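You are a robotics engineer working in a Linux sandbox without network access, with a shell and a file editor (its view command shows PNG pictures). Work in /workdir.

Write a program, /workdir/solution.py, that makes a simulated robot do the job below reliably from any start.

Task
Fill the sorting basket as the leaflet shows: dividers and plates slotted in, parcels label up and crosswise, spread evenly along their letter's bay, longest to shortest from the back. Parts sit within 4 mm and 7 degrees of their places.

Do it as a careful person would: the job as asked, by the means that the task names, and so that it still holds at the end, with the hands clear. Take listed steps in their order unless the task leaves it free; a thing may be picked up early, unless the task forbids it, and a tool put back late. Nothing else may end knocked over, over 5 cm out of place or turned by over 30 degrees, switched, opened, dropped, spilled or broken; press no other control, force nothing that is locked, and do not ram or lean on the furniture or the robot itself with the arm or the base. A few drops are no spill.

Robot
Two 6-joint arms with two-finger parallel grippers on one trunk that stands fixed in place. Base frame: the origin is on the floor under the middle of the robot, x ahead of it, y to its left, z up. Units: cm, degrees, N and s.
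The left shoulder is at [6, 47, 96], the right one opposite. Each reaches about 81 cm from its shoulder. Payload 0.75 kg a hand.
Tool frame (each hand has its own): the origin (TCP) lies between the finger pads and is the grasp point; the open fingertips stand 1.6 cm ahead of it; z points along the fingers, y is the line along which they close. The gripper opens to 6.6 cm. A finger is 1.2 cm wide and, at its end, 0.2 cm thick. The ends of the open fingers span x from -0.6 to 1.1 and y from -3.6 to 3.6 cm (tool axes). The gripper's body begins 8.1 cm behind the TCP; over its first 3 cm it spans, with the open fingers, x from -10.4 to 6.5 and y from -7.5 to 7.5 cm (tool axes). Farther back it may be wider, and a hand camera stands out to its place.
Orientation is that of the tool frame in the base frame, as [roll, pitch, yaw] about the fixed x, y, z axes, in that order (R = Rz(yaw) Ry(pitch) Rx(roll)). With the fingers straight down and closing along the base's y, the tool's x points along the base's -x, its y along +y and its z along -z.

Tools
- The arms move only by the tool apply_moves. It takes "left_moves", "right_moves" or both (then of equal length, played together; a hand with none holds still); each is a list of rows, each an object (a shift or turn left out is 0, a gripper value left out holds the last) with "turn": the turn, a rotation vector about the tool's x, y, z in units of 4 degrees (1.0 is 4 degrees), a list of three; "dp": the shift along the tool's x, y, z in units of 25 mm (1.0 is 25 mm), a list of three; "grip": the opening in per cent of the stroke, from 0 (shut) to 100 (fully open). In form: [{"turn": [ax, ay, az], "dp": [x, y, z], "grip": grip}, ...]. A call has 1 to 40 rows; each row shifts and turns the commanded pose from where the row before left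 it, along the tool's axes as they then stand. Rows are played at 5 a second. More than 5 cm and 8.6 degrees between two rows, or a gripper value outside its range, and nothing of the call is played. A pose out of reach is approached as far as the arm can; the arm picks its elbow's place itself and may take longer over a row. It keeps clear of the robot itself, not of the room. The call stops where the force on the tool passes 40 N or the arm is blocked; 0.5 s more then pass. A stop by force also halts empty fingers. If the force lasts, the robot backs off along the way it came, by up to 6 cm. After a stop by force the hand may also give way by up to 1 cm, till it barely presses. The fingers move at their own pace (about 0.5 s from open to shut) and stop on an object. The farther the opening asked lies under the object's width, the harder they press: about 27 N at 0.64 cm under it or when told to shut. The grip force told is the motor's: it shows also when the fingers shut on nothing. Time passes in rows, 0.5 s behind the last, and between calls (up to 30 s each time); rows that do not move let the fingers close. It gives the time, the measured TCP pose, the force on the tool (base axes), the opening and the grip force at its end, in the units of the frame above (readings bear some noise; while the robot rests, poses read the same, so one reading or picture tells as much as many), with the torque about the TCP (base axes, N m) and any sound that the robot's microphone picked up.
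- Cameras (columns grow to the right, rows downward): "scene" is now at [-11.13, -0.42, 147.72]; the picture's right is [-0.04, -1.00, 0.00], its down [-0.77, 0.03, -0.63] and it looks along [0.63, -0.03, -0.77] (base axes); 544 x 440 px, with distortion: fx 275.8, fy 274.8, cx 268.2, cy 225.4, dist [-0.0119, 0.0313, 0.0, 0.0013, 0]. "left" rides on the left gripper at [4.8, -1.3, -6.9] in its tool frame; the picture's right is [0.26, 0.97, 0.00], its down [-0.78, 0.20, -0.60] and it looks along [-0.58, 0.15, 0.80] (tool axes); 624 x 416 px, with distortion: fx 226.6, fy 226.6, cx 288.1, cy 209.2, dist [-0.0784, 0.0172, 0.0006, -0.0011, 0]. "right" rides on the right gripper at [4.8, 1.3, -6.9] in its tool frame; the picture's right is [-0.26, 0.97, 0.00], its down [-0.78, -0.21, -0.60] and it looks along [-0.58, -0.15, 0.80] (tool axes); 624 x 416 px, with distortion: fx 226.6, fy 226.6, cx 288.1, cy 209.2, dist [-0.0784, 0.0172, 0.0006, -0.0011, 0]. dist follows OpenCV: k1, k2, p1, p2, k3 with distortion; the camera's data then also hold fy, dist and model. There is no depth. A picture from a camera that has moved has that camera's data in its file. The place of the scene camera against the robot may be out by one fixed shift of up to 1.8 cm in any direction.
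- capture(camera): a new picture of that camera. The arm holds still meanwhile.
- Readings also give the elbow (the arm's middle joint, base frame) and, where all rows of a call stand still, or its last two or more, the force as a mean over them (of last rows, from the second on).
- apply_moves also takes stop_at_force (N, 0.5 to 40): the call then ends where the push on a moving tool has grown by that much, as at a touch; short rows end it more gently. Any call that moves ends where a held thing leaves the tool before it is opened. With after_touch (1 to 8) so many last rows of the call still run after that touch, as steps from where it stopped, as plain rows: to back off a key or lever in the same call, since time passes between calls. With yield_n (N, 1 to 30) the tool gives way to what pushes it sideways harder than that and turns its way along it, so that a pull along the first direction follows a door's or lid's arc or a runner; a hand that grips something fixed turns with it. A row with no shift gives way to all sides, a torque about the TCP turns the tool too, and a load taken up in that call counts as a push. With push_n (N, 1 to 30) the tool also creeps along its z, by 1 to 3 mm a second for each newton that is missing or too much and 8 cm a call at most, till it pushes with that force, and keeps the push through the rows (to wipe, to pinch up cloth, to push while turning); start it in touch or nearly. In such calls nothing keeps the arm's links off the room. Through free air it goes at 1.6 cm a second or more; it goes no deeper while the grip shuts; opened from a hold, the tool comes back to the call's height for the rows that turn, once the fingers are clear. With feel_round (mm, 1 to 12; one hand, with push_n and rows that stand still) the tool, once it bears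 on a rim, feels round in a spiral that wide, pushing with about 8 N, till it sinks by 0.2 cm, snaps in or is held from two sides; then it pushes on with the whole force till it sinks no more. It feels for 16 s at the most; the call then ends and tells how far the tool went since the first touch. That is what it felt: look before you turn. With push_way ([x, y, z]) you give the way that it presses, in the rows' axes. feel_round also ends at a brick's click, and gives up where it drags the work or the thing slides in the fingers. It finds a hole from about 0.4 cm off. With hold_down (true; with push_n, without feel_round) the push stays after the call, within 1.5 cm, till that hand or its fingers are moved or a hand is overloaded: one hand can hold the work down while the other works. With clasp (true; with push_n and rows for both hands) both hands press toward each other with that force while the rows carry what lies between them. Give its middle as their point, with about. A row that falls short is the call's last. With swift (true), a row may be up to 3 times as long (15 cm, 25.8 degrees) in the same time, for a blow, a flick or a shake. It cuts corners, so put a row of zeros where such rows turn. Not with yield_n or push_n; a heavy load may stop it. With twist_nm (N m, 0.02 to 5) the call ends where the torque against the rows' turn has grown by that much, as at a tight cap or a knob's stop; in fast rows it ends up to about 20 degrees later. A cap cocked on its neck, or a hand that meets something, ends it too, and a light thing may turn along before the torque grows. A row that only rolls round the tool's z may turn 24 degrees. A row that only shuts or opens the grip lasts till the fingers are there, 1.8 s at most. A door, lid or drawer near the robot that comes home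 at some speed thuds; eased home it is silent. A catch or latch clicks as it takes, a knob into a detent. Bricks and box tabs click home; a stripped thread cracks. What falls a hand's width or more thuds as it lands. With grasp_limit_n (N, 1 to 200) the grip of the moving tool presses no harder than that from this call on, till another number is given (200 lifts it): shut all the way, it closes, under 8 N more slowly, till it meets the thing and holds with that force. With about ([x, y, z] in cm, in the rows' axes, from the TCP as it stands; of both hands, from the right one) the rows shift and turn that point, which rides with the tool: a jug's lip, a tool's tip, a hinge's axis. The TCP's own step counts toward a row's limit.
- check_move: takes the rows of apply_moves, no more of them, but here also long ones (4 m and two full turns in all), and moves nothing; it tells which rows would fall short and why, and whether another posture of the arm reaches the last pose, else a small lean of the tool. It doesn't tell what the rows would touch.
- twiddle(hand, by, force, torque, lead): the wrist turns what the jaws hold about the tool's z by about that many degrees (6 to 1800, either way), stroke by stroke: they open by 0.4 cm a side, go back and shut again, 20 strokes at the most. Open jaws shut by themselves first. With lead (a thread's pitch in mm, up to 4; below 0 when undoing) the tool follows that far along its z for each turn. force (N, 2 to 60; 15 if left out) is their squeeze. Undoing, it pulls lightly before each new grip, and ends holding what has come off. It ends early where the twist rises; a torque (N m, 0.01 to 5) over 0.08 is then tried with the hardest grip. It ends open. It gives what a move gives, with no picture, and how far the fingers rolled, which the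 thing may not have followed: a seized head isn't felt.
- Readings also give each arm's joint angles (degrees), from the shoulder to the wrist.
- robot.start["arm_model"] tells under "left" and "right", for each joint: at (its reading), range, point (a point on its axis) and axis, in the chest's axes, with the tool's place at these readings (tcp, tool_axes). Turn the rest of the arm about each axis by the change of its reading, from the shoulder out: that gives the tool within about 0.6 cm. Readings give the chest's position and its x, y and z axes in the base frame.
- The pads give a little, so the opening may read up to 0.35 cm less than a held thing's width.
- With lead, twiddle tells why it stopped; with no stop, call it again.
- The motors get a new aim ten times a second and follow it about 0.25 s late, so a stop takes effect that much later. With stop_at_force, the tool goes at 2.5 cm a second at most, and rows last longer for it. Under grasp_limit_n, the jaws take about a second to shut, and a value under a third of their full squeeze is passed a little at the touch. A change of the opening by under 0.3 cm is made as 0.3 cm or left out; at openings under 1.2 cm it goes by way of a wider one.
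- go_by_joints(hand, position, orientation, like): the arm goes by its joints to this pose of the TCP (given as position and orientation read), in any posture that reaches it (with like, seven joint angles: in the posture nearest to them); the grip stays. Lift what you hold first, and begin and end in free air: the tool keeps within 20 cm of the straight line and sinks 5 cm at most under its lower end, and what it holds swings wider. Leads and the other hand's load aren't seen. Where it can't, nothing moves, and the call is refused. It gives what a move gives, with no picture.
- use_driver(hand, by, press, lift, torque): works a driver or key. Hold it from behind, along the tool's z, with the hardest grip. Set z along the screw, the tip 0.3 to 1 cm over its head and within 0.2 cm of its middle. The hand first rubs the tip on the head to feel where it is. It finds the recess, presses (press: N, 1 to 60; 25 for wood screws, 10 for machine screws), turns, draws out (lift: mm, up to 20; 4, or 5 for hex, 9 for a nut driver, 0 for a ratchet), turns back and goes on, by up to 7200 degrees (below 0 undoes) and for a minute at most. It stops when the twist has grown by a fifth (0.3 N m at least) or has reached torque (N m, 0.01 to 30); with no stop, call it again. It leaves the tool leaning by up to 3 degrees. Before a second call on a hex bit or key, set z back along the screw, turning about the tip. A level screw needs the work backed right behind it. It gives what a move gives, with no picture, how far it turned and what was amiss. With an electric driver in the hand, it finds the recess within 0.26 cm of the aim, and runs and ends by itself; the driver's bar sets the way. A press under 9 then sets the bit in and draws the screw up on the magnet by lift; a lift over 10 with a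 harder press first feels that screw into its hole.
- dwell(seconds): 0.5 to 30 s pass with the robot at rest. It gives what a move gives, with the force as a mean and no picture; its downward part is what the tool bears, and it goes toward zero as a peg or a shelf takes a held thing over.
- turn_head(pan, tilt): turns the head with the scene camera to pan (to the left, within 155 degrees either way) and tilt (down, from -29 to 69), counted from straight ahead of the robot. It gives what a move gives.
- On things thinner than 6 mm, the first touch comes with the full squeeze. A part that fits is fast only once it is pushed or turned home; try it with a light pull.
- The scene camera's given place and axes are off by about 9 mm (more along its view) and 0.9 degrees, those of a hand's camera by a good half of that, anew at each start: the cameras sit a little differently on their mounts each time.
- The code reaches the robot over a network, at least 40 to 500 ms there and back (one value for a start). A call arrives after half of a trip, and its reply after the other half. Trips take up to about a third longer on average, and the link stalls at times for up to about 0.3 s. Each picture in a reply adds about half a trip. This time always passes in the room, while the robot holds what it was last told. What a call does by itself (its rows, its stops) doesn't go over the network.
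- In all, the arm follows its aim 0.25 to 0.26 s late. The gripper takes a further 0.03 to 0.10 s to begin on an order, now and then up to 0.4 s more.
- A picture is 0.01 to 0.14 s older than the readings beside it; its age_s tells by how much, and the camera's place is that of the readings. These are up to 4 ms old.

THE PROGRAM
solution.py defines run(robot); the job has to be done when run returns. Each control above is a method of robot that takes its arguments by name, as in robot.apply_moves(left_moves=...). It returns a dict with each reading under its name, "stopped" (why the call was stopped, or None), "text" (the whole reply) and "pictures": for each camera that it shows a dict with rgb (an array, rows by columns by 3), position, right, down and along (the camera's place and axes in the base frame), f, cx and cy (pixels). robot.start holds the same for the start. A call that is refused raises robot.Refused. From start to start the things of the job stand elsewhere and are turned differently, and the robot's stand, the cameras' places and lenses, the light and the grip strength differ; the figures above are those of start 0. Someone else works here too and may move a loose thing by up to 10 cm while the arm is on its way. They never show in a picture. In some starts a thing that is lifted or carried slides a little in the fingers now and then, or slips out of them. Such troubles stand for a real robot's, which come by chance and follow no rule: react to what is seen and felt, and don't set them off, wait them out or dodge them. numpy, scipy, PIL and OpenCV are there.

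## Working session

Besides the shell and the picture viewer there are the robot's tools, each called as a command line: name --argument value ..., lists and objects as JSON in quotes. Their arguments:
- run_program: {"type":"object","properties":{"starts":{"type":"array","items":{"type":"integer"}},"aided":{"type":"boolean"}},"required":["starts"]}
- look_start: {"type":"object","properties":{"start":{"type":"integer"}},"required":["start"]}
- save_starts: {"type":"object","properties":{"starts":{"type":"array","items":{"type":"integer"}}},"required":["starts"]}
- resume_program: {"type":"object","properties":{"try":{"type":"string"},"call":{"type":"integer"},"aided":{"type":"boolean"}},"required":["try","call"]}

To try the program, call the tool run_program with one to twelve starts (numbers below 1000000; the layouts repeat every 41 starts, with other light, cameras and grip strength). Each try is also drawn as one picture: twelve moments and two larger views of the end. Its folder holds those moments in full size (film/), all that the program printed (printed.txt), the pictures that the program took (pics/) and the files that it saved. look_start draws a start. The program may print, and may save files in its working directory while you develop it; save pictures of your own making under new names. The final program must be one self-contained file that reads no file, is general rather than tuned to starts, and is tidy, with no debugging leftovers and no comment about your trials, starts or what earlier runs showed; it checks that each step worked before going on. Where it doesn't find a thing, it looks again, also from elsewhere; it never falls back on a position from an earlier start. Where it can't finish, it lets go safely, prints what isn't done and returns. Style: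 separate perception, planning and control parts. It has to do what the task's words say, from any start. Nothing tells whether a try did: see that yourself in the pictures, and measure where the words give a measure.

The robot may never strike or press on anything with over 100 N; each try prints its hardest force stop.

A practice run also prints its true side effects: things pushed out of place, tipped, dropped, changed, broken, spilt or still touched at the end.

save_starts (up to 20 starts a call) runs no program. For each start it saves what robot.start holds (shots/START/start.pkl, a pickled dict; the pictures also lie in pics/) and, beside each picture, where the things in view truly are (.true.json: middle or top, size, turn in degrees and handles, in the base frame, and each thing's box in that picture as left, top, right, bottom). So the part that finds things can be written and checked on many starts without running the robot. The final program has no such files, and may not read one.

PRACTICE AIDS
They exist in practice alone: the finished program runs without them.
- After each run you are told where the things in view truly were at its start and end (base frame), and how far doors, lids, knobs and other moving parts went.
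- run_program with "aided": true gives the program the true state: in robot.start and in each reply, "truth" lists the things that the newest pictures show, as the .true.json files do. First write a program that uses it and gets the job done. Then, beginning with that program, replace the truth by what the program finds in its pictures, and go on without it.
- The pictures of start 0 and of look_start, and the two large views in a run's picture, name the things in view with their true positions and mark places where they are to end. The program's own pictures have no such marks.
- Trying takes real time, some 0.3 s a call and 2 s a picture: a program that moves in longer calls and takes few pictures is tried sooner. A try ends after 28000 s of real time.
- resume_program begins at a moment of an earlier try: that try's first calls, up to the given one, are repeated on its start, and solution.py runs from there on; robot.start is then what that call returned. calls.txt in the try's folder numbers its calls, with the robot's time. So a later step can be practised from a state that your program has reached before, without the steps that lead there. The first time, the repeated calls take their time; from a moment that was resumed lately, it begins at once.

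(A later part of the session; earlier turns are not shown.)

```bash
cd /workdir && cat src/35_world.py && sed -n '/^class Obstacles/,/^def /p' src/50_routes.py
```

```text
class World:
    """What is known of the room: where the basket stands and where each part lies."""

    def __init__(self, basket):
        self.home = self.basket = basket
        self.poses = {}  # of the parts that are at rest
        self.last_seen = {}  # the points at which parts went missing
        self.stands = []  # each as a pose and half its size
        self.leaflet_side = LEAFLET_SIDE

    @property
    def board(self):
        return self.home @ shift(-BASKET_ON_BOARD, 0, BOARD_TOP - BASKET_FLOOR)

    def target(self, part):
        return self.basket @ part.place

    def in_basket(self, pose):
        return (abs((inverse(self.basket) @ pose)[:2, 3]) < RIM_HALF).all()

    def move_basket(self, basket):
        """The basket has moved with all that is in it."""
        for part, pose in self.poses.items():
            if self.in_basket(pose):
                self.poses[part] = basket @ inverse(self.basket) @ pose
        self.basket = basket

    def forget(self, part):
        self.last_seen[part] = self.poses.pop(part)[:3, 3]

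    def settle(self, part, pose):
        """Enters a measured pose. A slot holds a divider or a plate more exactly than pictures can tell."""
        slots = [self.target(each) for each in PARTS if each.kind == part.kind != "parcel"]
        local = inverse(self.basket) @ pose
        if part.kind == "divider" and self.in_basket(pose) and abs(local[0, 0]) > 0.95:  # it is as long as the basket
            pose = self.basket @ shift(-local[0, 3]) @ local
        holding = (slot for slot in slots if alike(turned_like(pose, slot), slot, 0.45, SLOT_TURN[part.kind]))
        self.poses[part] = next(holding, pose)

    def add_stands(self):
        self.stands = [stand for part, pose in self.poses.items() if is_upright(part, pose)
                       for stand in stands_of(part, pose)]

    def sort_dividers(self):
        """The dividers are alike, so the one that lies farther to the left is taken for the left one."""
        poses = [self.poses.pop(part) for part in DIVIDERS if part in self.poses]
        self.poses.update(zip(DIVIDERS, sorted(poses, key=lambda pose: -pose[1, 3])))

    def with_basket(self, basket):
        """The world as it would be with the basket at another place."""
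        world = copy.copy(self)
        world.poses = dict(self.poses)
        world.move_basket(basket)
        return world

    @staticmethod
    def _local(frame, places):
        return np.moveaxis((places[..., :2] - frame[:2, 3]) @ frame[:2, :2], -1, 0)

    def ground(self, places):
        """The height of the table, the board or the basket's floor at these places."""
        height = np.full(places.shape[:-1], TABLE_TOP)
        for frame, half in ((self.board, BOARD_HALF), (self.basket, FLOOR_HALF)):
            x, y = self._local(frame, places)
            height = np.where((abs(x) < half[0]) & (abs(y) < half[1]), frame[2, 3], height)
        return height

    def on_table(self, places):
        x, y = self._local(self.board, places)
        return (x > TABLE_FRONT) & (abs(y) < TABLE_SIDE) & ((x < LEAFLET_FOOT) | (y < self.leaflet_side))

    def fixtures(self, places):
        """The height of the basket's sides, the leaflet, the robot's own stand and the room's wall, and 0 elsewhere."""
        side = np.nan_to_num(basket_height(*self._local(self.basket, places)))
        x, y = self._local(self.board, places)
        leaflet = np.minimum(TABLE_TOP + (x - LEAFLET_FOOT) * LEAFLET_SLOPE, LEAFLET_TOP)
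        shoulder = np.hypot(places[..., 0] - SHOULDER["left"][0], abs(places[..., 1]) - SHOULDER["left"][1])
        return np.max([(side > 0) * (BASKET_FLOOR + side), (x > LEAFLET_FOOT) * (y > self.leaflet_side) * leaflet,
                       (places[..., 0] < PLATFORM_FRONT) * PLATFORM_TOP, (shoulder < 11) * 104.0,
                       (y < RIGHT_WALL) * 250.0], axis=0)

    def is_free(self, point, without=()):
        return all(box_distance(apply(inverse(pose), [point]), -part.size / 2, part.size / 2) > 0.5
                   for part, pose in self.poses.items() if part not in without)

    def is_vacant(self, slot):
        return all(difference(slot, taken)[0] > 2 for taken in self.poses.values())

    def in_place(self, part, length, angle):
        angle = min(angle, SLOT_TURN[part.kind])
        return part in self.poses and alike(self.poses[part], self.target(part), length, angle)

    def boxes(self, without=None):
        """The board's lip and the parts at rest, each as a pose and half its size."""
        lip = (self.board @ shift(BOARD_HALF[0] - LIP_HALF[0], 0, LIP_HALF[2]), LIP_HALF)
        return [lip] + [(pose, part.size / 2) for part, pose in self.poses.items() if part is not without]


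class Relief:
    """The room as a map of heights."""

    CELL, CORNER, CELLS = 0.25, np.array([5.0, -84.0]), np.array([360, 624])

    def __init__(self, world, without=None, more_boxes=(), sink_ground=0.0):
        places = self.CORNER + self.CELL * (np.moveaxis(np.indices(self.CELLS), 0, -1) + 0.5)
        self.heights = np.maximum(world.ground(places) - sink_ground, world.fixtures(places)).astype(np.float32)
        for pose, half in [*world.boxes(without), *more_boxes]:
            corners = apply(pose, box_corners(half))
            cells = (corners[:, 1::-1] - self.CORNER[::-1]) / self.CELL - 0.5
            top = cv2.fillConvexPoly(np.zeros_like(self.heights), cv2.convexHull(np.round(8 * cells).astype(np.int32)),
                                     float(corners[:, 2].max()), shift=3)
            self.heights = np.maximum(self.heights, top)

    def at(self, points):
        cells = np.clip(((points[..., :2] - self.CORNER) / self.CELL).astype(int), 0, self.CELLS - 1)
        return self.heights[cells[..., 0], cells[..., 1]]


class Obstacles(Relief):
    """Tells how far points are from touching anything. It knows the greatest height within each of its margins."""

    MARGINS = np.array([0.0, 0.25, 0.5, 0.75, 1.0, 1.5, 2.25, 3.0], np.float32)
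    GROUND_GRACE = 0.4  # the hand may come this much nearer to the ground than to other things

    def __init__(self, world, without=None):
        super().__init__(world, without, world.stands, self.GROUND_GRACE)
        self.heights = np.stack([self._widened(margin) for margin in self.MARGINS], axis=-1)
        self.airborne = []  # functions that give the distance of points from something in the air

    def _widened(self, margin):
        steps = np.arange(-margin, margin + 0.01, self.CELL)
        return cv2.dilate(self.heights, (np.hypot(*np.meshgrid(steps, steps)) < margin + 0.05).astype(np.uint8))

    def clearance(self, points):
        """The least clearance of each set of points."""
        gaps = points[..., 2:].astype(np.float32) - self.at(points)
        least = np.minimum(gaps.min(axis=-2), self.MARGINS).max(axis=-1)
        return np.min([least] + [distance(points).min(axis=-1) for distance in self.airborne], axis=0)


def plan_route(obstacles, hand, start, goal, points, margin=2.9):
```

```bash
cd /workdir && ls; for d in runs/046_* runs/045_start9 runs/042_start55 runs/040_start42; do echo $d $(ls $d | wc -l); done; grep -c "_by_two_passes" src/52_grips.py; tail -20 solution.py | head -5; df -h . | tail -1; du -sh runs
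```

```text
__pycache__
dev
mont.py
pics
runs
shots
show_all.py
show_truth.py
solution.py
src
src_016
src_017
src_018
src_023
src_024
src_025
src_026
src_028
src_029
src_030
src_031
src_037
src_039
src_043
src_046
start0
tmp
runs/046_start100 0
runs/046_start18 0
runs/046_start84 0
runs/046_start85 0
runs/046_start91 0
runs/046_start95 0
runs/045_start9 111
runs/042_start55 211
runs/040_start42 189
2
    except Exception: LOG(traceback.format_exc()[-2500:])
    LOG('end',stamp(),'drags',sum(J.drags.values()));tag('end');J.eyes.overview()

def seed_of(S): return int(abs(S.start['left_position'][0])*1000+abs(S.start['right_position'][1])*77)
def divs(S): return [(t['centre'],t['yaw'],t['tilt'],t['foot_top_z']) for t in S.last.get('truth',[]) if 'divider' in t['name'] and t['centre'][2]!=80.1]
/dev/vda        252G   18G   64G  23% /
17G	runs
```

```bash
cd /workdir && cat src/63_eyes.py
```

```text
# ======================================================================================================================
# Control: where to look
# ======================================================================================================================

class Eyes:
    """Takes the cameras to what has to be seen, and enters what they show in the world."""

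    SURVEY = {"left": ((-11, 29), (-11, 41), (1, 41), (1, 29), (13, 29), (13, 41)),
              "right": ((-11, -28), (-8, -38), (8, -38), (2, -27), (12, -27))}  # on the board

    def __init__(self, rig):
        self.rig = rig
        self.tints = {}
        self.scene_error = np.eye(4)
        self.vouched_for = set()  # parts that have just been seen well

    @property
    def world(self):
        return self.rig.world

    def picture(self, hand):
        view = View(self.rig.robot.capture(camera=hand)["pictures"][hand], hand, self.rig.arms[hand].opening)
        view.board_tint = self.tints.get(hand)
        return self.rig.calibration.correct(view)

    def overview(self):
        return View(self.rig.robot.capture(camera="scene")["pictures"]["scene"])

    def look_at(self, point, hands=HANDS, earlier=(), lowest=0.0):
        """A near and steep picture of a point, from another side than the earlier ones, or None."""
        choices = []
        for hand in hands:
            options = self.rig.viewpoints(hand, point, (22, 26, 31), lowest)
            costs = 0.2 * options.distance + 0.002 * options.tilt ** 2
            for view in earlier:
                costs = costs + 8 * ramp(options.sight @ unit(point - view.pose[:3, 3]), 0.85, 1.0)
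            choices.append((costs.min(initial=np.inf) + 3 * self.rig.parked(hand), hand, options, costs))
        for _, hand, options, costs in sorted(choices, key=lambda choice: choice[0]):
            if self.rig.go_to_view(hand, options, costs):
                return self.picture(hand)
        return None

    # The basket

    def find_basket(self):
        """Finds the basket, and learns from its floor where the hands and their cameras truly are."""
        rig, rough = self.rig, spot_basket(View(self.rig.robot.start["pictures"]["scene"]))
        for pan, tilt in ((0, 50), (15, 45), (-15, 45), (0, 60)):
            if rough is None:
                rig.robot.turn_head(pan=pan, tilt=tilt)
                rough = spot_basket(self.overview())
        if rough is None:
            raise Trouble("the basket is not to be seen")
        rig.world = World(rough)
        rig.park(*HANDS)
        for hand in HANDS:
            rig.open(hand)
        if self.study_floor(7, doubt=5.0, lowest=BASKET_FLOOR + 18) < 4:
            raise Trouble("a hand's camera does not make out the basket's floor")
        for hand in 2 * HANDS:
            basket = rig.calibration.add_fingers(hand)
            if basket is not None:
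                self.world.basket = basket
        self.world.home = self.world.basket
        self.scene_error = self.world.basket @ inverse(rough)

    def study_floor(self, count, doubt, lowest=0.0):
        """Refines the calibration by looks at the basket's floor. Tells how many were good for the worse hand."""
        self.rig.calibration.new_basket_place(self.world.basket)
        return min([self._study_floor(hand, count, doubt, lowest) for hand in sorted(HANDS, key=self.rig.parked)])

    def _study_floor(self, hand, count, doubt, lowest):
        calibration, good = self.rig.calibration, 0
        tried = [sighting.view.joints for sighting, _ in calibration.sightings if sighting.view.hand == hand]
        spots = itertools.cycle(((0, 0), (4, 8), (4, -8), (-4, 6), (-4, -6)))
        for spot in itertools.islice(spots, 2 * count + 2):
            options = self.rig.viewpoints(hand, (self.world.basket @ shift(*spot))[:3, 3], (22, 26, 30, 35), lowest)
            novelty = np.min([np.linalg.norm((options.joints - joints) * [2, 1.5, 1, 1, 1, 0.5], axis=1)
                              for joints in tried] + [np.full(len(options.joints), 90.0)], axis=0)
            costs = 0.3 * options.distance + 0.002 * options.tilt ** 2 - 0.1 * novelty
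            if not self.rig.go_to_view(hand, options, costs):
                continue
            view = self.picture(hand)
            tried.append(view.joints)
            sighting = sight_floor(view, self.world.basket, doubt if good < 3 else 1.5)
            basket = calibration.add(sighting) if sighting and sighting.certain else None
            if basket is not None:
                self.world.move_basket(basket)
                good += 1
                if good == count:
                    break
        return good

    def track_basket(self, view, **options):
        """Corrects the basket's pose from a view. Tells whether the view showed it."""
        basket = sight_basket(view, self.world.basket, **options)
        if basket is not None:
            self.world.move_basket(basket)
        return basket is not None

    def track_basket_by_both(self):
        """Corrects the basket's pose by the mean of what both hands' cameras show."""
        poses = [sight_basket(self.picture(hand), self.world.basket, doubt=0.5, trust=6.0) for hand in HANDS]
        if poses := [pose for pose in poses if pose is not None]:
            self.world.move_basket(levelled(np.mean(poses, axis=0), BASKET_FLOOR))

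    def relocate_basket(self):
        """Finds the basket anew, first from afar and then from near by. Gives the last view."""
        self.rig.park(*HANDS)
        rough, views = spot_basket(self.overview()), []
        if rough is not None and not alike(self.scene_error @ rough, self.world.basket, 2.0, 6.0):
            self.world.move_basket(self.scene_error @ rough)
        for spot in ((0, 0), (-5, 0), (-3, 11), (-3, -11), (4, 11), (4, -11)):
            if view := self.look_at((self.world.basket @ shift(*spot))[:3, 3], earlier=views):
                views.append(view)
                if self.track_basket(view, trust=0.0):
                    return view
        if not (views and self.track_basket(views[0])):
            raise Trouble("the basket's floor is not to be seen")
        return views[0]

    # Parts at rest

    def missing(self):
        held = [held.part for held in self.rig.held.values() if held]
        return [part for part in PARTS if part not in self.world.poses and part not in held]

    def survey(self):
        """Finds the parts on the board on both sides of the basket, and the leaflet behind it."""
        world, zones = self.world, []
        for hand in sorted(HANDS, key=self.rig.parked):
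            points = apply(world.board, [(x, y, 3.0) for x, y in self.SURVEY[hand]])
            views = list(filter(None, (self.look_at(point, [hand], lowest=BOARD_TOP + 15) for point in points)))
            if not views:
                raise Trouble(f"the {hand} hand's camera does not get to see the board")
            self.tints[hand] = board_tint(views, world)
            for view in views:
                view.board_tint = self.tints[hand]
            zones.append(Zone(views, (world.board @ shift(0, 34 * SIDE[hand]))[:3, 3], 26.0))
        self.rig.park(*HANDS)
        world.leaflet_side = leaflet_side(self.overview(), inverse(self.scene_error) @ world.board)
        find_parts(zones, PARTS, world)
        world.add_stands()
        world.sort_dividers()

    def search(self, part, near):
        """Looks for a part round a point, and then all over the table. Tells whether it is found."""
        world = self.world
        if part.kind != "parcel" and world.in_basket(shift(*near)) and world.is_vacant(world.target(part)):
            world.poses[part] = world.target(part)
            self.measure(part)
            if part in world.poses:
                return True
        spots = apply(world.board, np.column_stack(grid((-12, 2, 16, 28), range(-49, 50, 14), (0,))))
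        spots = spots[world.on_table(spots)]
        spots = spots[np.argsort(np.linalg.norm((spots - near)[:, :2], axis=1))]
        return any(self._find_at(part, spot) for spot in (near, *spots))

    def _find_at(self, part, spot):
        spot, views = np.r_[spot[:2], self.world.ground(spot) + 3.0], []
        while len(views) < 3 and (view := self.look_at(spot, earlier=views)):
            views.append(view)
        if views:
            find_parts([Zone(views, spot, 12.0)], self.missing(), self.world)
        if part in self.world.poses:
            self.vouched_for.add(part)
        return part in self.world.poses

    def confirm(self, part, hand):
        """Corrects the pose of the part under a hand. Tells whether it is there, and else takes a better look."""
        view, vouched_for = self.picture(hand), part in self.vouched_for
        self.vouched_for.discard(part)
        if self.world.in_basket(self.world.poses[part]):
            self.track_basket(view)
        pose = refit_resting(view, part, self.world)
        if pose is not None:
            self.world.poses[part] = pose
        elif not vouched_for:
            self.measure(part)
            self.vouched_for |= {part} & self.world.poses.keys()
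        return pose is not None or vouched_for

    def measure(self, part, view=None):
        """Measures where a part lies, in a view or in better ones. Forgets it if it is gone. Gives the last view."""
        world, views = self.world, []
        for looks in range(3):
            if looks or not view:
                view = self.look_at(world.poses[part][:3, 3], earlier=views) or view
                views += [view] if view else []
            if view and (not world.in_basket(world.poses[part]) or self.track_basket(view) or looks == 2):
                pose = refit_resting(view, part, world)
                if pose is not None:
                    world.settle(part, pose)
                    return view
        world.forget(part)
        return view

    # Parts in the hand

    def watch(self, hand):
        """Brings the free hand's camera to see the face, an edge and the foot of a held plate. Tells whether it did."""
        looker, held = other(hand), self.rig.held[hand]
        pose = self.rig.arms[hand].tool @ inverse(held.grip)
        self.rig.open(looker)
        near_corner = (shift(y=2.0 * SIDE[looker]) @ pose @ shift(z=-2.2))[:3, 3]
        options = self.rig.viewpoints(looker, near_corner, (19, 23, 28))
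        costs = 0.15 * options.distance + 10 * ((abs(options.sight @ pose[:3, :3]) - 0.57) ** 2).sum(axis=1)
        costs[options.sight[:, 1] * SIDE[looker] > -0.25] = np.inf
        return self.rig.go_to_view(looker, options, costs + 2.0 * (options.sight[:, 0] < 0))

    def inspect(self, hand):
        """Brings the free hand's camera to see a held divider from end to end. Tells whether it did."""
        looker, pose = other(hand), self.rig.arms[hand].tool @ inverse(self.rig.held[hand].grip)
        self.rig.open(looker)
        options = self.rig.viewpoints(looker, pose[:3, 3], (26, 30))
        in_line = abs(tool_pose(looker, options.joints)[:, :3, 1] @ pose[:3, 0])
        return self.rig.go_to_view(looker, options, -10 * abs(options.sight @ pose[:3, 1]) - 5 * in_line)

    def held_pose(self, view, hand, lowest=0.0):
        """Where a view shows the part that a hand holds, or None. A thin one has to be seen from the other hand."""
        held, arm = self.rig.held[hand], self.rig.arms[hand]
        pose = arm.tool @ inverse(held.grip)
        if held.part.kind == "parcel":
            return refit_held_parcel(view, held.part, pose, arm.tool)
        facing = abs(pose[:3, 1] @ unit((pose - view.pose)[:3, 3]))
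        if view.hand == hand or facing < (0.25 if held.part.kind == "plate" else 0.45):
            return None
        view = view.past_fingers(arm.tool, arm.opening, margin=2)
        if held.part.kind == "plate":
            return refit_held_plate(view, held.part, pose, arm.tool, arm.opening, lowest)
        return refit_held_divider(view, held.part, pose)

    def check_grip(self, hand, looker=None):
        """Corrects what is known of how a hand holds its part. Gives the picture."""
        view = self.picture(looker or hand)
        pose = self.held_pose(view, hand)
        if pose is not None:
            self.rig.held[hand].grip = inverse(pose) @ self.rig.arms[hand].tool
        return view
```

run_program --starts '[84,87,88,89,90,93]' --aided true

```text
start 84: the program ran to its end; ended at 1425 s after 745 calls; force stops 0; side effects: none; picture: runs/047_start84/film.png
truly, at the start (base frame, cm): basket divider middle [45.0, -30.0, 79.7], turned -90.0 degrees; basket divider middle [45.0, -35.2, 79.7], turned -90.0 degrees; blue letter plate middle [50.0, -21.5, 78.5], turned -90.0 degrees; green letter plate middle [59.0, -21.5, 78.5], turned -90.0 degrees; yellow letter plate middle [54.5, -21.5, 78.5], turned -90.0 degrees; thick parcel middle [47.8, 45.1, 77.8], turned 35.0 degrees; flat parcel middle [40.5, -22.0, 76.7], turned -98.0 degrees; roll parcel middle [33.4, 32.7, 77.0], turned -101.0 degrees; tiny parcel middle [56.6, 35.9, 76.7], turned -123.0 degrees; long parcel middle [31.5, 43.5, 77.3], turned -95.0 degrees; short parcel middle [49.2, 32.8, 77.1], turned -86.0 degrees; slim parcel middle [39.5, 42.7, 76.8], turned -89.0 degrees; wide parcel middle [31.5, -22.0, 77.1], turned -83.0 degrees; square parcel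 middle [40.3, 33.5, 77.4], turned -94.0 degrees; stubby parcel middle [58.2, 44.0, 77.2], turned -75.0 degrees; sorting basket middle [46.2, 6.0, 82.2], turned -90.0 degrees
truly, at the end (base frame, cm): basket divider middle [46.0, 11.7, 80.1], turned -90.0 degrees; basket divider middle [46.5, 0.4, 80.1], turned -90.0 degrees; blue letter plate middle [61.3, 17.3, 89.8], turned -90.0 degrees; green letter plate middle [61.3, 6.1, 89.8], turned -90.0 degrees; yellow letter plate middle [61.4, -5.1, 89.8], turned -90.0 degrees; thick parcel middle [54.9, 17.2, 78.2], turned -88.0 degrees; flat parcel middle [40.5, -22.0, 76.7], turned -98.0 degrees; roll parcel middle [41.8, 17.2, 77.4], turned -90.0 degrees; tiny parcel middle [36.7, 17.2, 77.1], turned -90.0 degrees; long parcel middle [54.0, 6.2, 77.7], turned -92.0 degrees; short parcel middle [46.2, 5.9, 77.5], turned -90.0 degrees; slim parcel middle [38.4, 5.9, 77.2], turned -90.0 degrees; wide parcel middle [54.3, -5.0, 77.5], turned -89.0 degrees; square parcel middle [46.2, -5.1, 77.8], turned -90.0 degrees; stubby parcel middle [38.2, -5.2, 77.6], turned -90.0 degrees
truly, parts that move: right drawer of the table slides from 0 (shut) to 310 (open) mm: 0 at the start, 0 to 0 on the way, 0 at the end; left drawer of the table slides from 0 (shut) to 310 (open) mm: 0 at the start, 0 to 0 on the way, 0 at the end
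trouble: dropped on purpose
no way to bring the flat parcel to its place
trouble: the fingers missed the stubby parcel
no way to bring the flat parcel to its place
no way to bring the flat parcel to its place
no way to bring the flat parcel to its place
no way to bring the flat parcel to its place
no way to bring the flat parcel to its place
Not in place: flat parcel.

start 87: the program ran to its end; ended at 1549 s after 750 calls; force stops 0; side effects: none; picture: runs/047_start87/film.png
truly, at the start (base frame, cm): basket divider middle [50.0, -40.0, 79.7], turned -90.0 degrees; basket divider middle [50.0, -45.2, 79.7], turned -90.0 degrees; blue letter plate middle [55.0, -31.5, 78.5], turned -90.0 degrees; green letter plate middle [64.0, -31.5, 78.5], turned -90.0 degrees; yellow letter plate middle [59.5, -31.5, 78.5], turned -90.0 degrees; thick parcel middle [52.8, 36.2, 77.8], turned 81.0 degrees; flat parcel middle [45.5, -32.0, 76.7], turned -98.0 degrees; roll parcel middle [37.3, 23.7, 77.0], turned -130.0 degrees; tiny parcel middle [63.0, 22.0, 76.7], turned -100.0 degrees; long parcel middle [36.5, 33.5, 77.3], turned -95.0 degrees; short parcel middle [54.2, 22.8, 77.1], turned -86.0 degrees; slim parcel middle [43.4, 33.9, 76.8], turned 16.0 degrees; wide parcel middle [36.5, -32.0, 77.1], turned -83.0 degrees; square parcel middle [45.3, 23.5, 77.4], turned -94.0 degrees; stubby parcel middle [63.9, 31.1, 77.2], turned -145.0 degrees; sorting basket middle [51.2, -4.0, 82.2], turned -90.0 degrees
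truly, at the end (base frame, cm): basket divider middle [50.9, 1.5, 80.1], turned -90.0 degrees; basket divider middle [51.0, -9.7, 80.1], turned -90.0 degrees; blue letter plate middle [66.1, 7.2, 89.8], turned -89.0 degrees; green letter plate middle [66.2, -4.0, 89.8], turned -90.0 degrees; yellow letter plate middle [66.2, -15.2, 89.8], turned -90.0 degrees; thick parcel middle [59.7, 7.2, 78.2], turned -89.0 degrees; flat parcel middle [52.9, 7.1, 77.1], turned -89.0 degrees; roll parcel middle [46.7, 6.9, 77.4], turned -90.0 degrees; tiny parcel middle [41.6, 7.1, 77.1], turned -90.0 degrees; long parcel middle [59.0, -4.0, 77.7], turned -90.0 degrees; short parcel middle [51.2, -4.1, 77.5], turned -90.0 degrees; slim parcel middle [43.1, -4.1, 77.2], turned -89.0 degrees; wide parcel middle [59.0, -15.2, 77.5], turned -90.0 degrees; square parcel middle [51.0, -15.3, 77.8], turned -89.0 degrees; stubby parcel middle [43.3, -15.2, 77.6], turned -91.0 degrees
truly, parts that move: right drawer of the table slides from 0 (shut) to 310 (open) mm: 0 at the start, 0 to 0 on the way, 0 at the end; left drawer of the table slides from 0 (shut) to 310 (open) mm: 0 at the start, 0 to 0 on the way, 0 at the end
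trouble: dropped on purpose
trouble: a move was stopped: stopped in row 6 (right hand): the held thing left the tool; the commanded pose is now the measured one
The basket is filled as the leaflet shows.

start 88: the program ran to its end; ended at 1671 s after 906 calls; force stops 0; side effects: none; picture: runs/047_start88/film.png
truly, at the start (base frame, cm): basket divider middle [50.0, -40.0, 79.7], turned -90.0 degrees; basket divider middle [50.0, -45.2, 79.7], turned -90.0 degrees; blue letter plate middle [55.0, -31.5, 78.5], turned -90.0 degrees; green letter plate middle [64.0, -31.5, 78.5], turned -90.0 degrees; yellow letter plate middle [59.5, -31.5, 78.5], turned -90.0 degrees; thick parcel middle [53.1, 35.7, 77.8], turned -73.0 degrees; flat parcel middle [45.5, -32.0, 76.7], turned -98.0 degrees; roll parcel middle [36.5, 22.5, 77.0], turned -78.0 degrees; tiny parcel middle [63.0, 22.0, 76.7], turned -100.0 degrees; long parcel middle [36.5, 33.5, 77.3], turned -95.0 degrees; short parcel middle [54.8, 24.2, 77.1], turned -72.0 degrees; slim parcel middle [45.7, 33.0, 76.8], turned 69.0 degrees; wide parcel middle [36.5, -32.0, 77.1], turned -83.0 degrees; square parcel middle [45.3, 23.5, 77.4], turned -94.0 degrees; sorting basket middle [51.2, -4.0, 82.2], turned -90.0 degrees; parcel kit board middle [50.0, -4.0, 76.9], turned -90.0 degrees
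truly, at the end (base frame, cm): basket divider middle [51.1, 1.6, 80.1], turned -90.0 degrees; basket divider middle [50.9, -9.6, 80.1], turned -90.0 degrees; blue letter plate middle [66.1, 7.2, 89.9], turned -90.0 degrees; green letter plate middle [66.1, -4.0, 89.8], turned -90.0 degrees; yellow letter plate middle [66.1, -15.2, 89.9], turned -90.0 degrees; thick parcel middle [59.8, 7.1, 78.2], turned -89.0 degrees; flat parcel middle [52.6, 7.3, 77.1], turned -90.0 degrees; roll parcel middle [46.7, 7.2, 77.4], turned -90.0 degrees; tiny parcel middle [41.5, 7.1, 77.1], turned -90.0 degrees; long parcel middle [59.0, -4.0, 77.7], turned -89.0 degrees; short parcel middle [50.9, -4.0, 77.5], turned -89.0 degrees; slim parcel middle [43.1, -3.9, 77.2], turned -90.0 degrees; wide parcel middle [59.1, -15.2, 77.5], turned -89.0 degrees; square parcel middle [51.0, -15.4, 77.8], turned -90.0 degrees; stubby parcel middle [42.9, -15.2, 77.6], turned -89.0 degrees
truly, parts that move: right drawer of the table slides from 0 (shut) to 310 (open) mm: 0 at the start, 0 to 0 on the way, 0 at the end; left drawer of the table slides from 0 (shut) to 310 (open) mm: 0 at the start, 0 to 0 on the way, 0 at the end
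trouble: dropped on purpose
The basket is filled as the leaflet shows.

start 89: the program ran to its end; ended at 1584 s after 810 calls; force stops 0; side effects: none; picture: runs/047_start89/film.png
truly, at the start (base frame, cm): basket divider middle [55.0, -45.0, 79.7], turned -90.0 degrees; basket divider middle [55.0, -50.2, 79.7], turned -90.0 degrees; blue letter plate middle [60.0, -36.5, 78.5], turned -90.0 degrees; green letter plate middle [69.0, -36.5, 78.5], turned -90.0 degrees; yellow letter plate middle [64.5, -36.5, 78.5], turned -90.0 degrees; thick parcel middle [59.0, 28.5, 77.8], turned -84.0 degrees; flat parcel middle [50.5, -37.0, 76.7], turned -98.0 degrees; roll parcel middle [41.5, 17.5, 77.0], turned -78.0 degrees; tiny parcel middle [68.0, 17.0, 76.7], turned -100.0 degrees; long parcel middle [41.5, 28.5, 77.3], turned -95.0 degrees; short parcel middle [59.2, 17.8, 77.1], turned -86.0 degrees; slim parcel middle [50.7, 32.0, 76.8], turned -33.0 degrees; wide parcel middle [41.5, -37.0, 77.1], turned -83.0 degrees; square parcel middle [50.3, 18.5, 77.4], turned -94.0 degrees; stubby parcel middle [68.2, 29.0, 77.2], turned -75.0 degrees; sorting basket middle [56.2, -9.0, 82.2], turned -90.0 degrees
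truly, at the end (base frame, cm): basket divider middle [56.0, -3.5, 80.1], turned -90.0 degrees; basket divider middle [56.0, -14.6, 80.1], turned -90.0 degrees; blue letter plate middle [71.3, 2.1, 89.8], turned -90.0 degrees; green letter plate middle [71.3, -9.1, 89.8], turned -90.0 degrees; yellow letter plate middle [71.3, -20.3, 89.8], turned -90.0 degrees; thick parcel middle [65.0, 2.0, 78.2], turned -90.0 degrees; flat parcel middle [57.9, 2.2, 77.1], turned -90.0 degrees; roll parcel middle [51.9, 2.1, 77.4], turned -90.0 degrees; tiny parcel middle [46.6, 2.2, 77.1], turned -91.0 degrees; long parcel middle [64.1, -9.0, 77.7], turned -89.0 degrees; short parcel middle [56.2, -9.1, 77.5], turned -89.0 degrees; slim parcel middle [48.3, -8.9, 77.2], turned -90.0 degrees; wide parcel middle [64.2, -20.2, 77.5], turned -89.0 degrees; square parcel middle [56.0, -20.3, 77.8], turned -89.0 degrees; stubby parcel middle [48.2, -20.2, 77.6], turned -91.0 degrees
truly, parts that move: right drawer of the table slides from 0 (shut) to 310 (open) mm: 0 at the start, 0 to 0 on the way, 0 at the end; left drawer of the table slides from 0 (shut) to 310 (open) mm: 0 at the start, 0 to 0 on the way, 0 at the end
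trouble: dropped on purpose
The basket is filled as the leaflet shows.

start 90: the program ran to its end; ended at 1424 s after 779 calls; force stops 1, the hardest at 40 N; side effects: none; picture: runs/047_start90/film.png
truly, at the start (base frame, cm): basket divider middle [45.0, -35.0, 79.7], turned -90.0 degrees; basket divider middle [45.0, -40.2, 79.7], turned -90.0 degrees; blue letter plate middle [50.0, -26.5, 78.5], turned -90.0 degrees; green letter plate middle [59.0, -26.5, 78.5], turned -90.0 degrees; yellow letter plate middle [54.5, -26.5, 78.5], turned -90.0 degrees; thick parcel middle [49.0, 38.5, 77.8], turned -84.0 degrees; flat parcel middle [40.5, -27.0, 76.7], turned -98.0 degrees; roll parcel middle [31.5, 27.5, 77.0], turned -78.0 degrees; tiny parcel middle [56.9, 30.2, 76.7], turned -165.0 degrees; long parcel middle [31.5, 38.5, 77.3], turned -95.0 degrees; short parcel middle [49.2, 27.8, 77.1], turned -86.0 degrees; slim parcel middle [39.9, 36.4, 76.8], turned -107.0 degrees; wide parcel middle [31.5, -27.0, 77.1], turned -83.0 degrees; square parcel middle [40.3, 28.5, 77.4], turned -94.0 degrees; stubby parcel middle [58.2, 39.0, 77.2], turned -75.0 degrees; sorting basket middle [46.2, 1.0, 82.2], turned -90.0 degrees
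truly, at the end (base frame, cm): basket divider middle [45.9, 6.5, 80.1], turned -90.0 degrees; basket divider middle [45.9, -4.6, 80.1], turned -90.0 degrees; blue letter plate middle [61.1, 12.2, 89.8], turned -90.0 degrees; green letter plate middle [61.2, 1.0, 89.8], turned -90.0 degrees; yellow letter plate middle [61.3, -10.2, 89.8], turned -90.0 degrees; thick parcel middle [54.8, 12.1, 78.2], turned -89.0 degrees; flat parcel middle [47.7, 12.3, 77.1], turned -89.0 degrees; roll parcel middle [41.6, 12.0, 77.4], turned -90.0 degrees; tiny parcel middle [36.7, 12.1, 77.1], turned -90.0 degrees; long parcel middle [53.9, 0.9, 77.7], turned -89.0 degrees; short parcel middle [46.2, 1.1, 77.5], turned -89.0 degrees; slim parcel middle [38.2, 1.0, 77.2], turned -89.0 degrees; wide parcel middle [54.1, -10.1, 77.5], turned -89.0 degrees; square parcel middle [46.0, -10.4, 77.8], turned -89.0 degrees; stubby parcel middle [38.0, -10.3, 77.6], turned -88.0 degrees
truly, parts that move: right drawer of the table slides from 0 (shut) to 310 (open) mm: 0 at the start, 0 to 0 on the way, 0 at the end; left drawer of the table slides from 0 (shut) to 310 (open) mm: 0 at the start, 0 to 0 on the way, 0 at the end
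trouble: dropped on purpose
trouble: a move was stopped: stopped in row 7 (left hand): the held thing left the tool; the commanded pose is now the measured one
The basket is filled as the leaflet shows.

start 93: the program ran to its end; ended at 1676 s after 786 calls; force stops 1, the hardest at 40 N; side effects: none; picture: runs/047_start93/film.png
truly, at the start (base frame, cm): basket divider middle [45.0, -40.0, 79.7], turned -90.0 degrees; basket divider middle [45.0, -45.2, 79.7], turned -90.0 degrees; blue letter plate middle [50.0, -31.5, 78.5], turned -90.0 degrees; green letter plate middle [59.0, -31.5, 78.5], turned -90.0 degrees; yellow letter plate middle [54.5, -31.5, 78.5], turned -90.0 degrees; thick parcel middle [50.9, 37.1, 77.8], turned 78.0 degrees; flat parcel middle [40.5, -32.0, 76.7], turned -98.0 degrees; roll parcel middle [33.3, 21.2, 77.0], turned -112.0 degrees; tiny parcel middle [54.7, 22.4, 76.7], turned -94.0 degrees; long parcel middle [31.5, 33.5, 77.3], turned -95.0 degrees; short parcel middle [49.7, 27.0, 77.1], turned -90.0 degrees; slim parcel middle [41.3, 32.6, 76.8], turned -60.0 degrees; wide parcel middle [31.5, -32.0, 77.1], turned -83.0 degrees; square parcel middle [40.3, 23.5, 77.4], turned -94.0 degrees; stubby parcel middle [58.2, 34.0, 77.2], turned -75.0 degrees; sorting basket middle [46.2, -4.0, 82.2], turned -90.0 degrees
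truly, at the end (base frame, cm): basket divider middle [46.2, 1.5, 80.1], turned -90.0 degrees; basket divider middle [46.2, -9.7, 80.1], turned -90.0 degrees; blue letter plate middle [61.5, 7.2, 89.8], turned -90.0 degrees; green letter plate middle [61.5, -4.0, 89.8], turned -90.0 degrees; yellow letter plate middle [61.6, -15.2, 89.8], turned -90.0 degrees; thick parcel middle [55.1, 7.3, 78.2], turned -89.0 degrees; flat parcel middle [48.0, 7.2, 77.1], turned -88.0 degrees; roll parcel middle [42.1, 6.9, 77.4], turned -90.0 degrees; tiny parcel middle [36.9, 7.1, 77.1], turned -90.0 degrees; long parcel middle [54.3, -4.1, 77.7], turned -90.0 degrees; short parcel middle [46.4, -4.1, 77.5], turned -90.0 degrees; slim parcel middle [38.5, -3.9, 77.2], turned -89.0 degrees; wide parcel middle [54.5, -15.1, 77.5], turned -90.0 degrees; square parcel middle [46.2, -15.2, 77.8], turned -90.0 degrees; stubby parcel middle [38.5, -15.2, 77.6], turned -90.0 degrees
truly, parts that move: right drawer of the table slides from 0 (shut) to 310 (open) mm: 0 at the start, 0 to 0 on the way, 0 at the end; left drawer of the table slides from 0 (shut) to 310 (open) mm: 0 at the start, 0 to 0 on the way, 0 at the end
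trouble: dropped on purpose
trouble: the fingers missed the slim parcel
trouble: a move was stopped: stopped in row 6 (left hand): the held thing left the tool; the commanded pose is now the measured one
The basket is filled as the leaflet shows.
```

```bash
cd /workdir; grep -n -E "FOUND|DROPPED|SEARCH|EXC|survey|^flat|slide|TROUBLE" runs/047_start84/log.txt | cut -c1-200 | head -30; sed -n 1,8p runs/047_start84/log.txt | cut -c1-180; grep -B6 -A4 "STOP" runs/047_start9[03]/log.txt | cut -c1-200 | head -70
```

```text
2:survey t=142 real 222 call 58 v26 missing [] leaflet 14.5
4:slide to [-5.85 -2.  ] t=142 real 222 call 58 v26
28:DROPPED
29:  EXC Trouble('dropped on purpose')
30:  TROUBLE t=354 real 433 call 163 v49 NoneType: None
33:  SEARCH right divider [ 46.1  -32.26  92.08] t=364 real 441 call 169 v51
34:  SEARCHED [ 45.92 -37.12  76.95 113.61   0.76   2.76] truth-est [0.13 0.08 0.25] yaw -2 tilt 117 (est tilt 114) t=382 real 459 call 176 v54
35:  FOUND right divider (array([ 46.27, -37.28,  76.95]), 'yaw 2 tilt 114') [([46.4, -37.2, 77.2], 90.0, 117, [75.0, 79.3])]
103:flat parcel t=716 real 847 call 365 v85
104:  EXC NoWay('no way to bring the flat parcel to its place')
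182:  EXC Trouble('the fingers missed the stubby parcel')
183:  TROUBLE t=1117 real 1219 call 587 v129 NoneType: None
186:  SEARCH stubby parcel [57.86 44.13 77.19] t=1126 real 1226 call 592 v131
187:  SEARCHED [ 49.7   42.1   77.2    0.04   0.04 -74.79] truth-est [-0.06 -0.03  0.  ] yaw -0 tilt 0 (est tilt 0) t=1138 real 1234 call 598 v134
188:  FOUND stubby parcel (array([50.05, 41.94, 77.2 ]), 'yaw -75 tilt 0') []
196:flat parcel t=1173 real 1267 call 624 v138
197:  EXC NoWay('no way to bring the flat parcel to its place')
216:flat parcel t=1218 real 1308 call 642 v147
217:  EXC NoWay('no way to bring the flat parcel to its place')
218:flat parcel t=1218 real 1315 call 642 v147
219:  EXC NoWay('no way to bring the flat parcel to its place')
238:flat parcel t=1270 real 1358 call 660 v156
239:  EXC NoWay('no way to bring the flat parcel to its place')
240:flat parcel t=1270 real 1366 call 660 v156
241:  EXC NoWay('no way to bring the flat parcel to its place')
260:slide to [0. 0.] t=1321 real 1412 call 678 v165
home [45.85  6.16] 0.009846309175027764 t=98 real 73 call 33 v14
survey t=142 real 222 call 58 v26 missing [] leaflet 14.5
    flat parcel truth-est [-27.84 -79.81   0.75] yaw 160 tilt 180 (est tilt 180)
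slide to [-5.85 -2.  ] t=142 real 222 call 58 v26
    basket [0.02 0.   0.05] [0.02 0.  ] 0.05
    basket [-0.03  0.01 -0.02] [-0.01  0.01] 0.03
    both [-0.02 -0.23 -0.73] at [-3.41 -1.88  0.3 ] lead [[-0.4, -0.1, -0.0], [-1.1, -0.3, -0.6]] [1.41, 1.43]
    both [ 0.02 -0.04 -0.06] at [-5.09 -2.12 -0.02] lead [[-0.4, -0.0, -0.0], [-1.1, -0.2, -0.5]] [1.41, 1.43]
runs/047_start90/log.txt-  seated [ 0.15  0.04  0.01 -0.38 -0.09 -0.32] left
runs/047_start90/log.txt-    basket [ 0.06 -0.17 -0.32] [-5.75 -1.97] 0.44
runs/047_start90/log.txt-  v69 RESULT plate C +0 [0. 0. 0. 0.] truth-est [0.07 0.02 0.  ] yaw 1 tilt 0 (est tilt 0)
runs/047_start90/log.txt-plate B t=555 real 671 call 262 v70
runs/047_start90/log.txt- pick right axis y pad [1.  0.  1.7] lean 50 tip 0 at [ 58.8  -26.4   78.55]
runs/047_start90/log.txt-  v70 confirm moved 0.05 0 truth-est [-0.12 -0.02 -0.05] yaw -1 tilt 0 (est tilt 0)
runs/047_start90/log.txt:  STOP 268 stopped in row 1 (right hand): the force on the tool passed its limit at 40 N (the readings are from after the stop); the commanded pose is now the measured one
runs/047_start90/log.txt- put right axis y pad [1.   0.   1.67] lean 50 tip 0 at [55.25 -0.74 89.8 ]
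runs/047_start90/log.txt-  v71 grip unseen truth-est [0.1  0.12 0.09] yaw 0 tilt 1 (est tilt 1)
runs/047_start90/log.txt-  tilt 0
runs/047_start90/log.txt-  v72 offer moved 0.20 1 truth-est [-0.08 -0.05  0.1 ] yaw -0 tilt 1 (est tilt 2)
--
runs/047_start90/log.txt-  v120 grip moved 0.15 1 truth-est [ 0.06  0.07 -0.13] yaw 2 tilt 14 (est tilt 13)
runs/047_start90/log.txt-  v121 grip moved 0.03 0 truth-est [ 0.04  0.12 -0.04] yaw 2 tilt 14 (est tilt 13)
runs/047_start90/log.txt-  v122 RESULT wide parcel +0 [-0.14  0.05 -0.01  0.61] truth-est [ 0.05 -0.08  0.01] yaw -0 tilt 0 (est tilt 0)
runs/047_start90/log.txt-square parcel t=1076 real 1171 call 588 v123
runs/047_start90/log.txt- pick left axis y pad [2.1 0.  0. ] lean 0 tip 0 at [39.88 28.66 77.4 ]
runs/047_start90/log.txt-  v123 confirm moved 0.02 1 truth-est [ 0.07 -0.08 -0.  ] yaw -180 tilt 180 (est tilt 180)
runs/047_start90/log.txt:  STOP 597 stopped in row 7 (left hand): the held thing left the tool; the commanded pose is now the measured one
runs/047_start90/log.txt-  EXC Trouble('a move was stopped: stopped in row 7 (left hand): the held thing left the tool; the commanded pose is now the measured one')
runs/047_start90/log.txt-  TROUBLE t=1095 real 1185 call 597 v124 NoneType: None
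runs/047_start90/log.txt-
runs/047_start90/log.txt-  RELOCATE t=1100 real 1187 call 600 v124
--
runs/047_start93/log.txt-    sinks 1 True [0.1  0.01 0.18] F [ 1.2 -0.4  9.7] w 0.27
runs/047_start93/log.txt-  seated [-0.04  0.07 -0.04 -0.04  0.61 -0.56] left
runs/047_start93/log.txt-  v68 RESULT plate C +0 [0. 0. 0. 0.] truth-est [0.06 0.01 0.  ] yaw -0 tilt 0 (est tilt 0)
runs/047_start93/log.txt-plate B t=622 real 737 call 264 v69
runs/047_start93/log.txt- pick right axis y pad [1.  0.  0.7] lean 40 tip 0 at [ 59.12 -31.61  78.55]
runs/047_start93/log.txt-  v69 confirm moved 0.05 0 truth-est [-0.   -0.04 -0.05] yaw -1 tilt 0 (est tilt 0)
runs/047_start93/log.txt:  STOP 271 stopped in row 1 (right hand): the force on the tool passed its limit at 40 N (the readings are from after the stop); the commanded pose is now the measured one
runs/047_start93/log.txt- put right axis y pad [0.91 0.   0.71] lean 40 tip 0 at [55.41 -2.89 89.8 ]
runs/047_start93/log.txt-  v70 grip unseen truth-est [ 0.12 -0.17  0.04] yaw 0 tilt 4 (est tilt 1)
runs/047_start93/log.txt-  tilt 0
runs/047_start93/log.txt-  v71 offer moved 0.24 3 truth-est [0.03 0.   0.01] yaw -0 tilt 4 (est tilt 4)
--
runs/047_start93/log.txt-  v121 grip moved 0.07 0 truth-est [0.07 0.07 0.02] yaw 0 tilt 13 (est tilt 13)
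runs/047_start93/log.txt-  v122 grip moved 0.11 0 truth-est [0.01 0.01 0.04] yaw -0 tilt 13 (est tilt 13)
runs/047_start93/log.txt-  v123 RESULT wide parcel +0 [-0.06  0.03  0.    0.19] truth-est [ 0.01  0.03 -0.  ] yaw -0 tilt 0 (est tilt 0)
runs/047_start93/log.txt-square parcel t=1192 real 1254 call 541 v124
runs/047_start93/log.txt- pick left axis y pad [1.4 0.  0. ] lean 0 tip 0 at [40.6  23.43 77.41]
runs/047_start93/log.txt-  v124 confirm moved 0.04 0 truth-est [ 0.05 -0.04 -0.01] yaw 180 tilt 180 (est tilt 180)
runs/047_start93/log.txt:  STOP 548 stopped in row 6 (left hand): the held thing left the tool; the commanded pose is now the measured one
runs/047_start93/log.txt-  EXC Trouble('a move was stopped: stopped in row 6 (left hand): the held thing left the tool; the commanded pose is now the measured one')
runs/047_start93/log.txt-  TROUBLE t=1212 real 1268 call 548 v125 NoneType: None
runs/047_start93/log.txt-
runs/047_start93/log.txt-  RELOCATE t=1218 real 1271 call 551 v125
```

```bash
cd /workdir && PYTHONPATH=dev:$PYTHONPATH python3 tmp/fin.py runs/047_start* 2>&1 | tail -12
```

```text
(no output)
```

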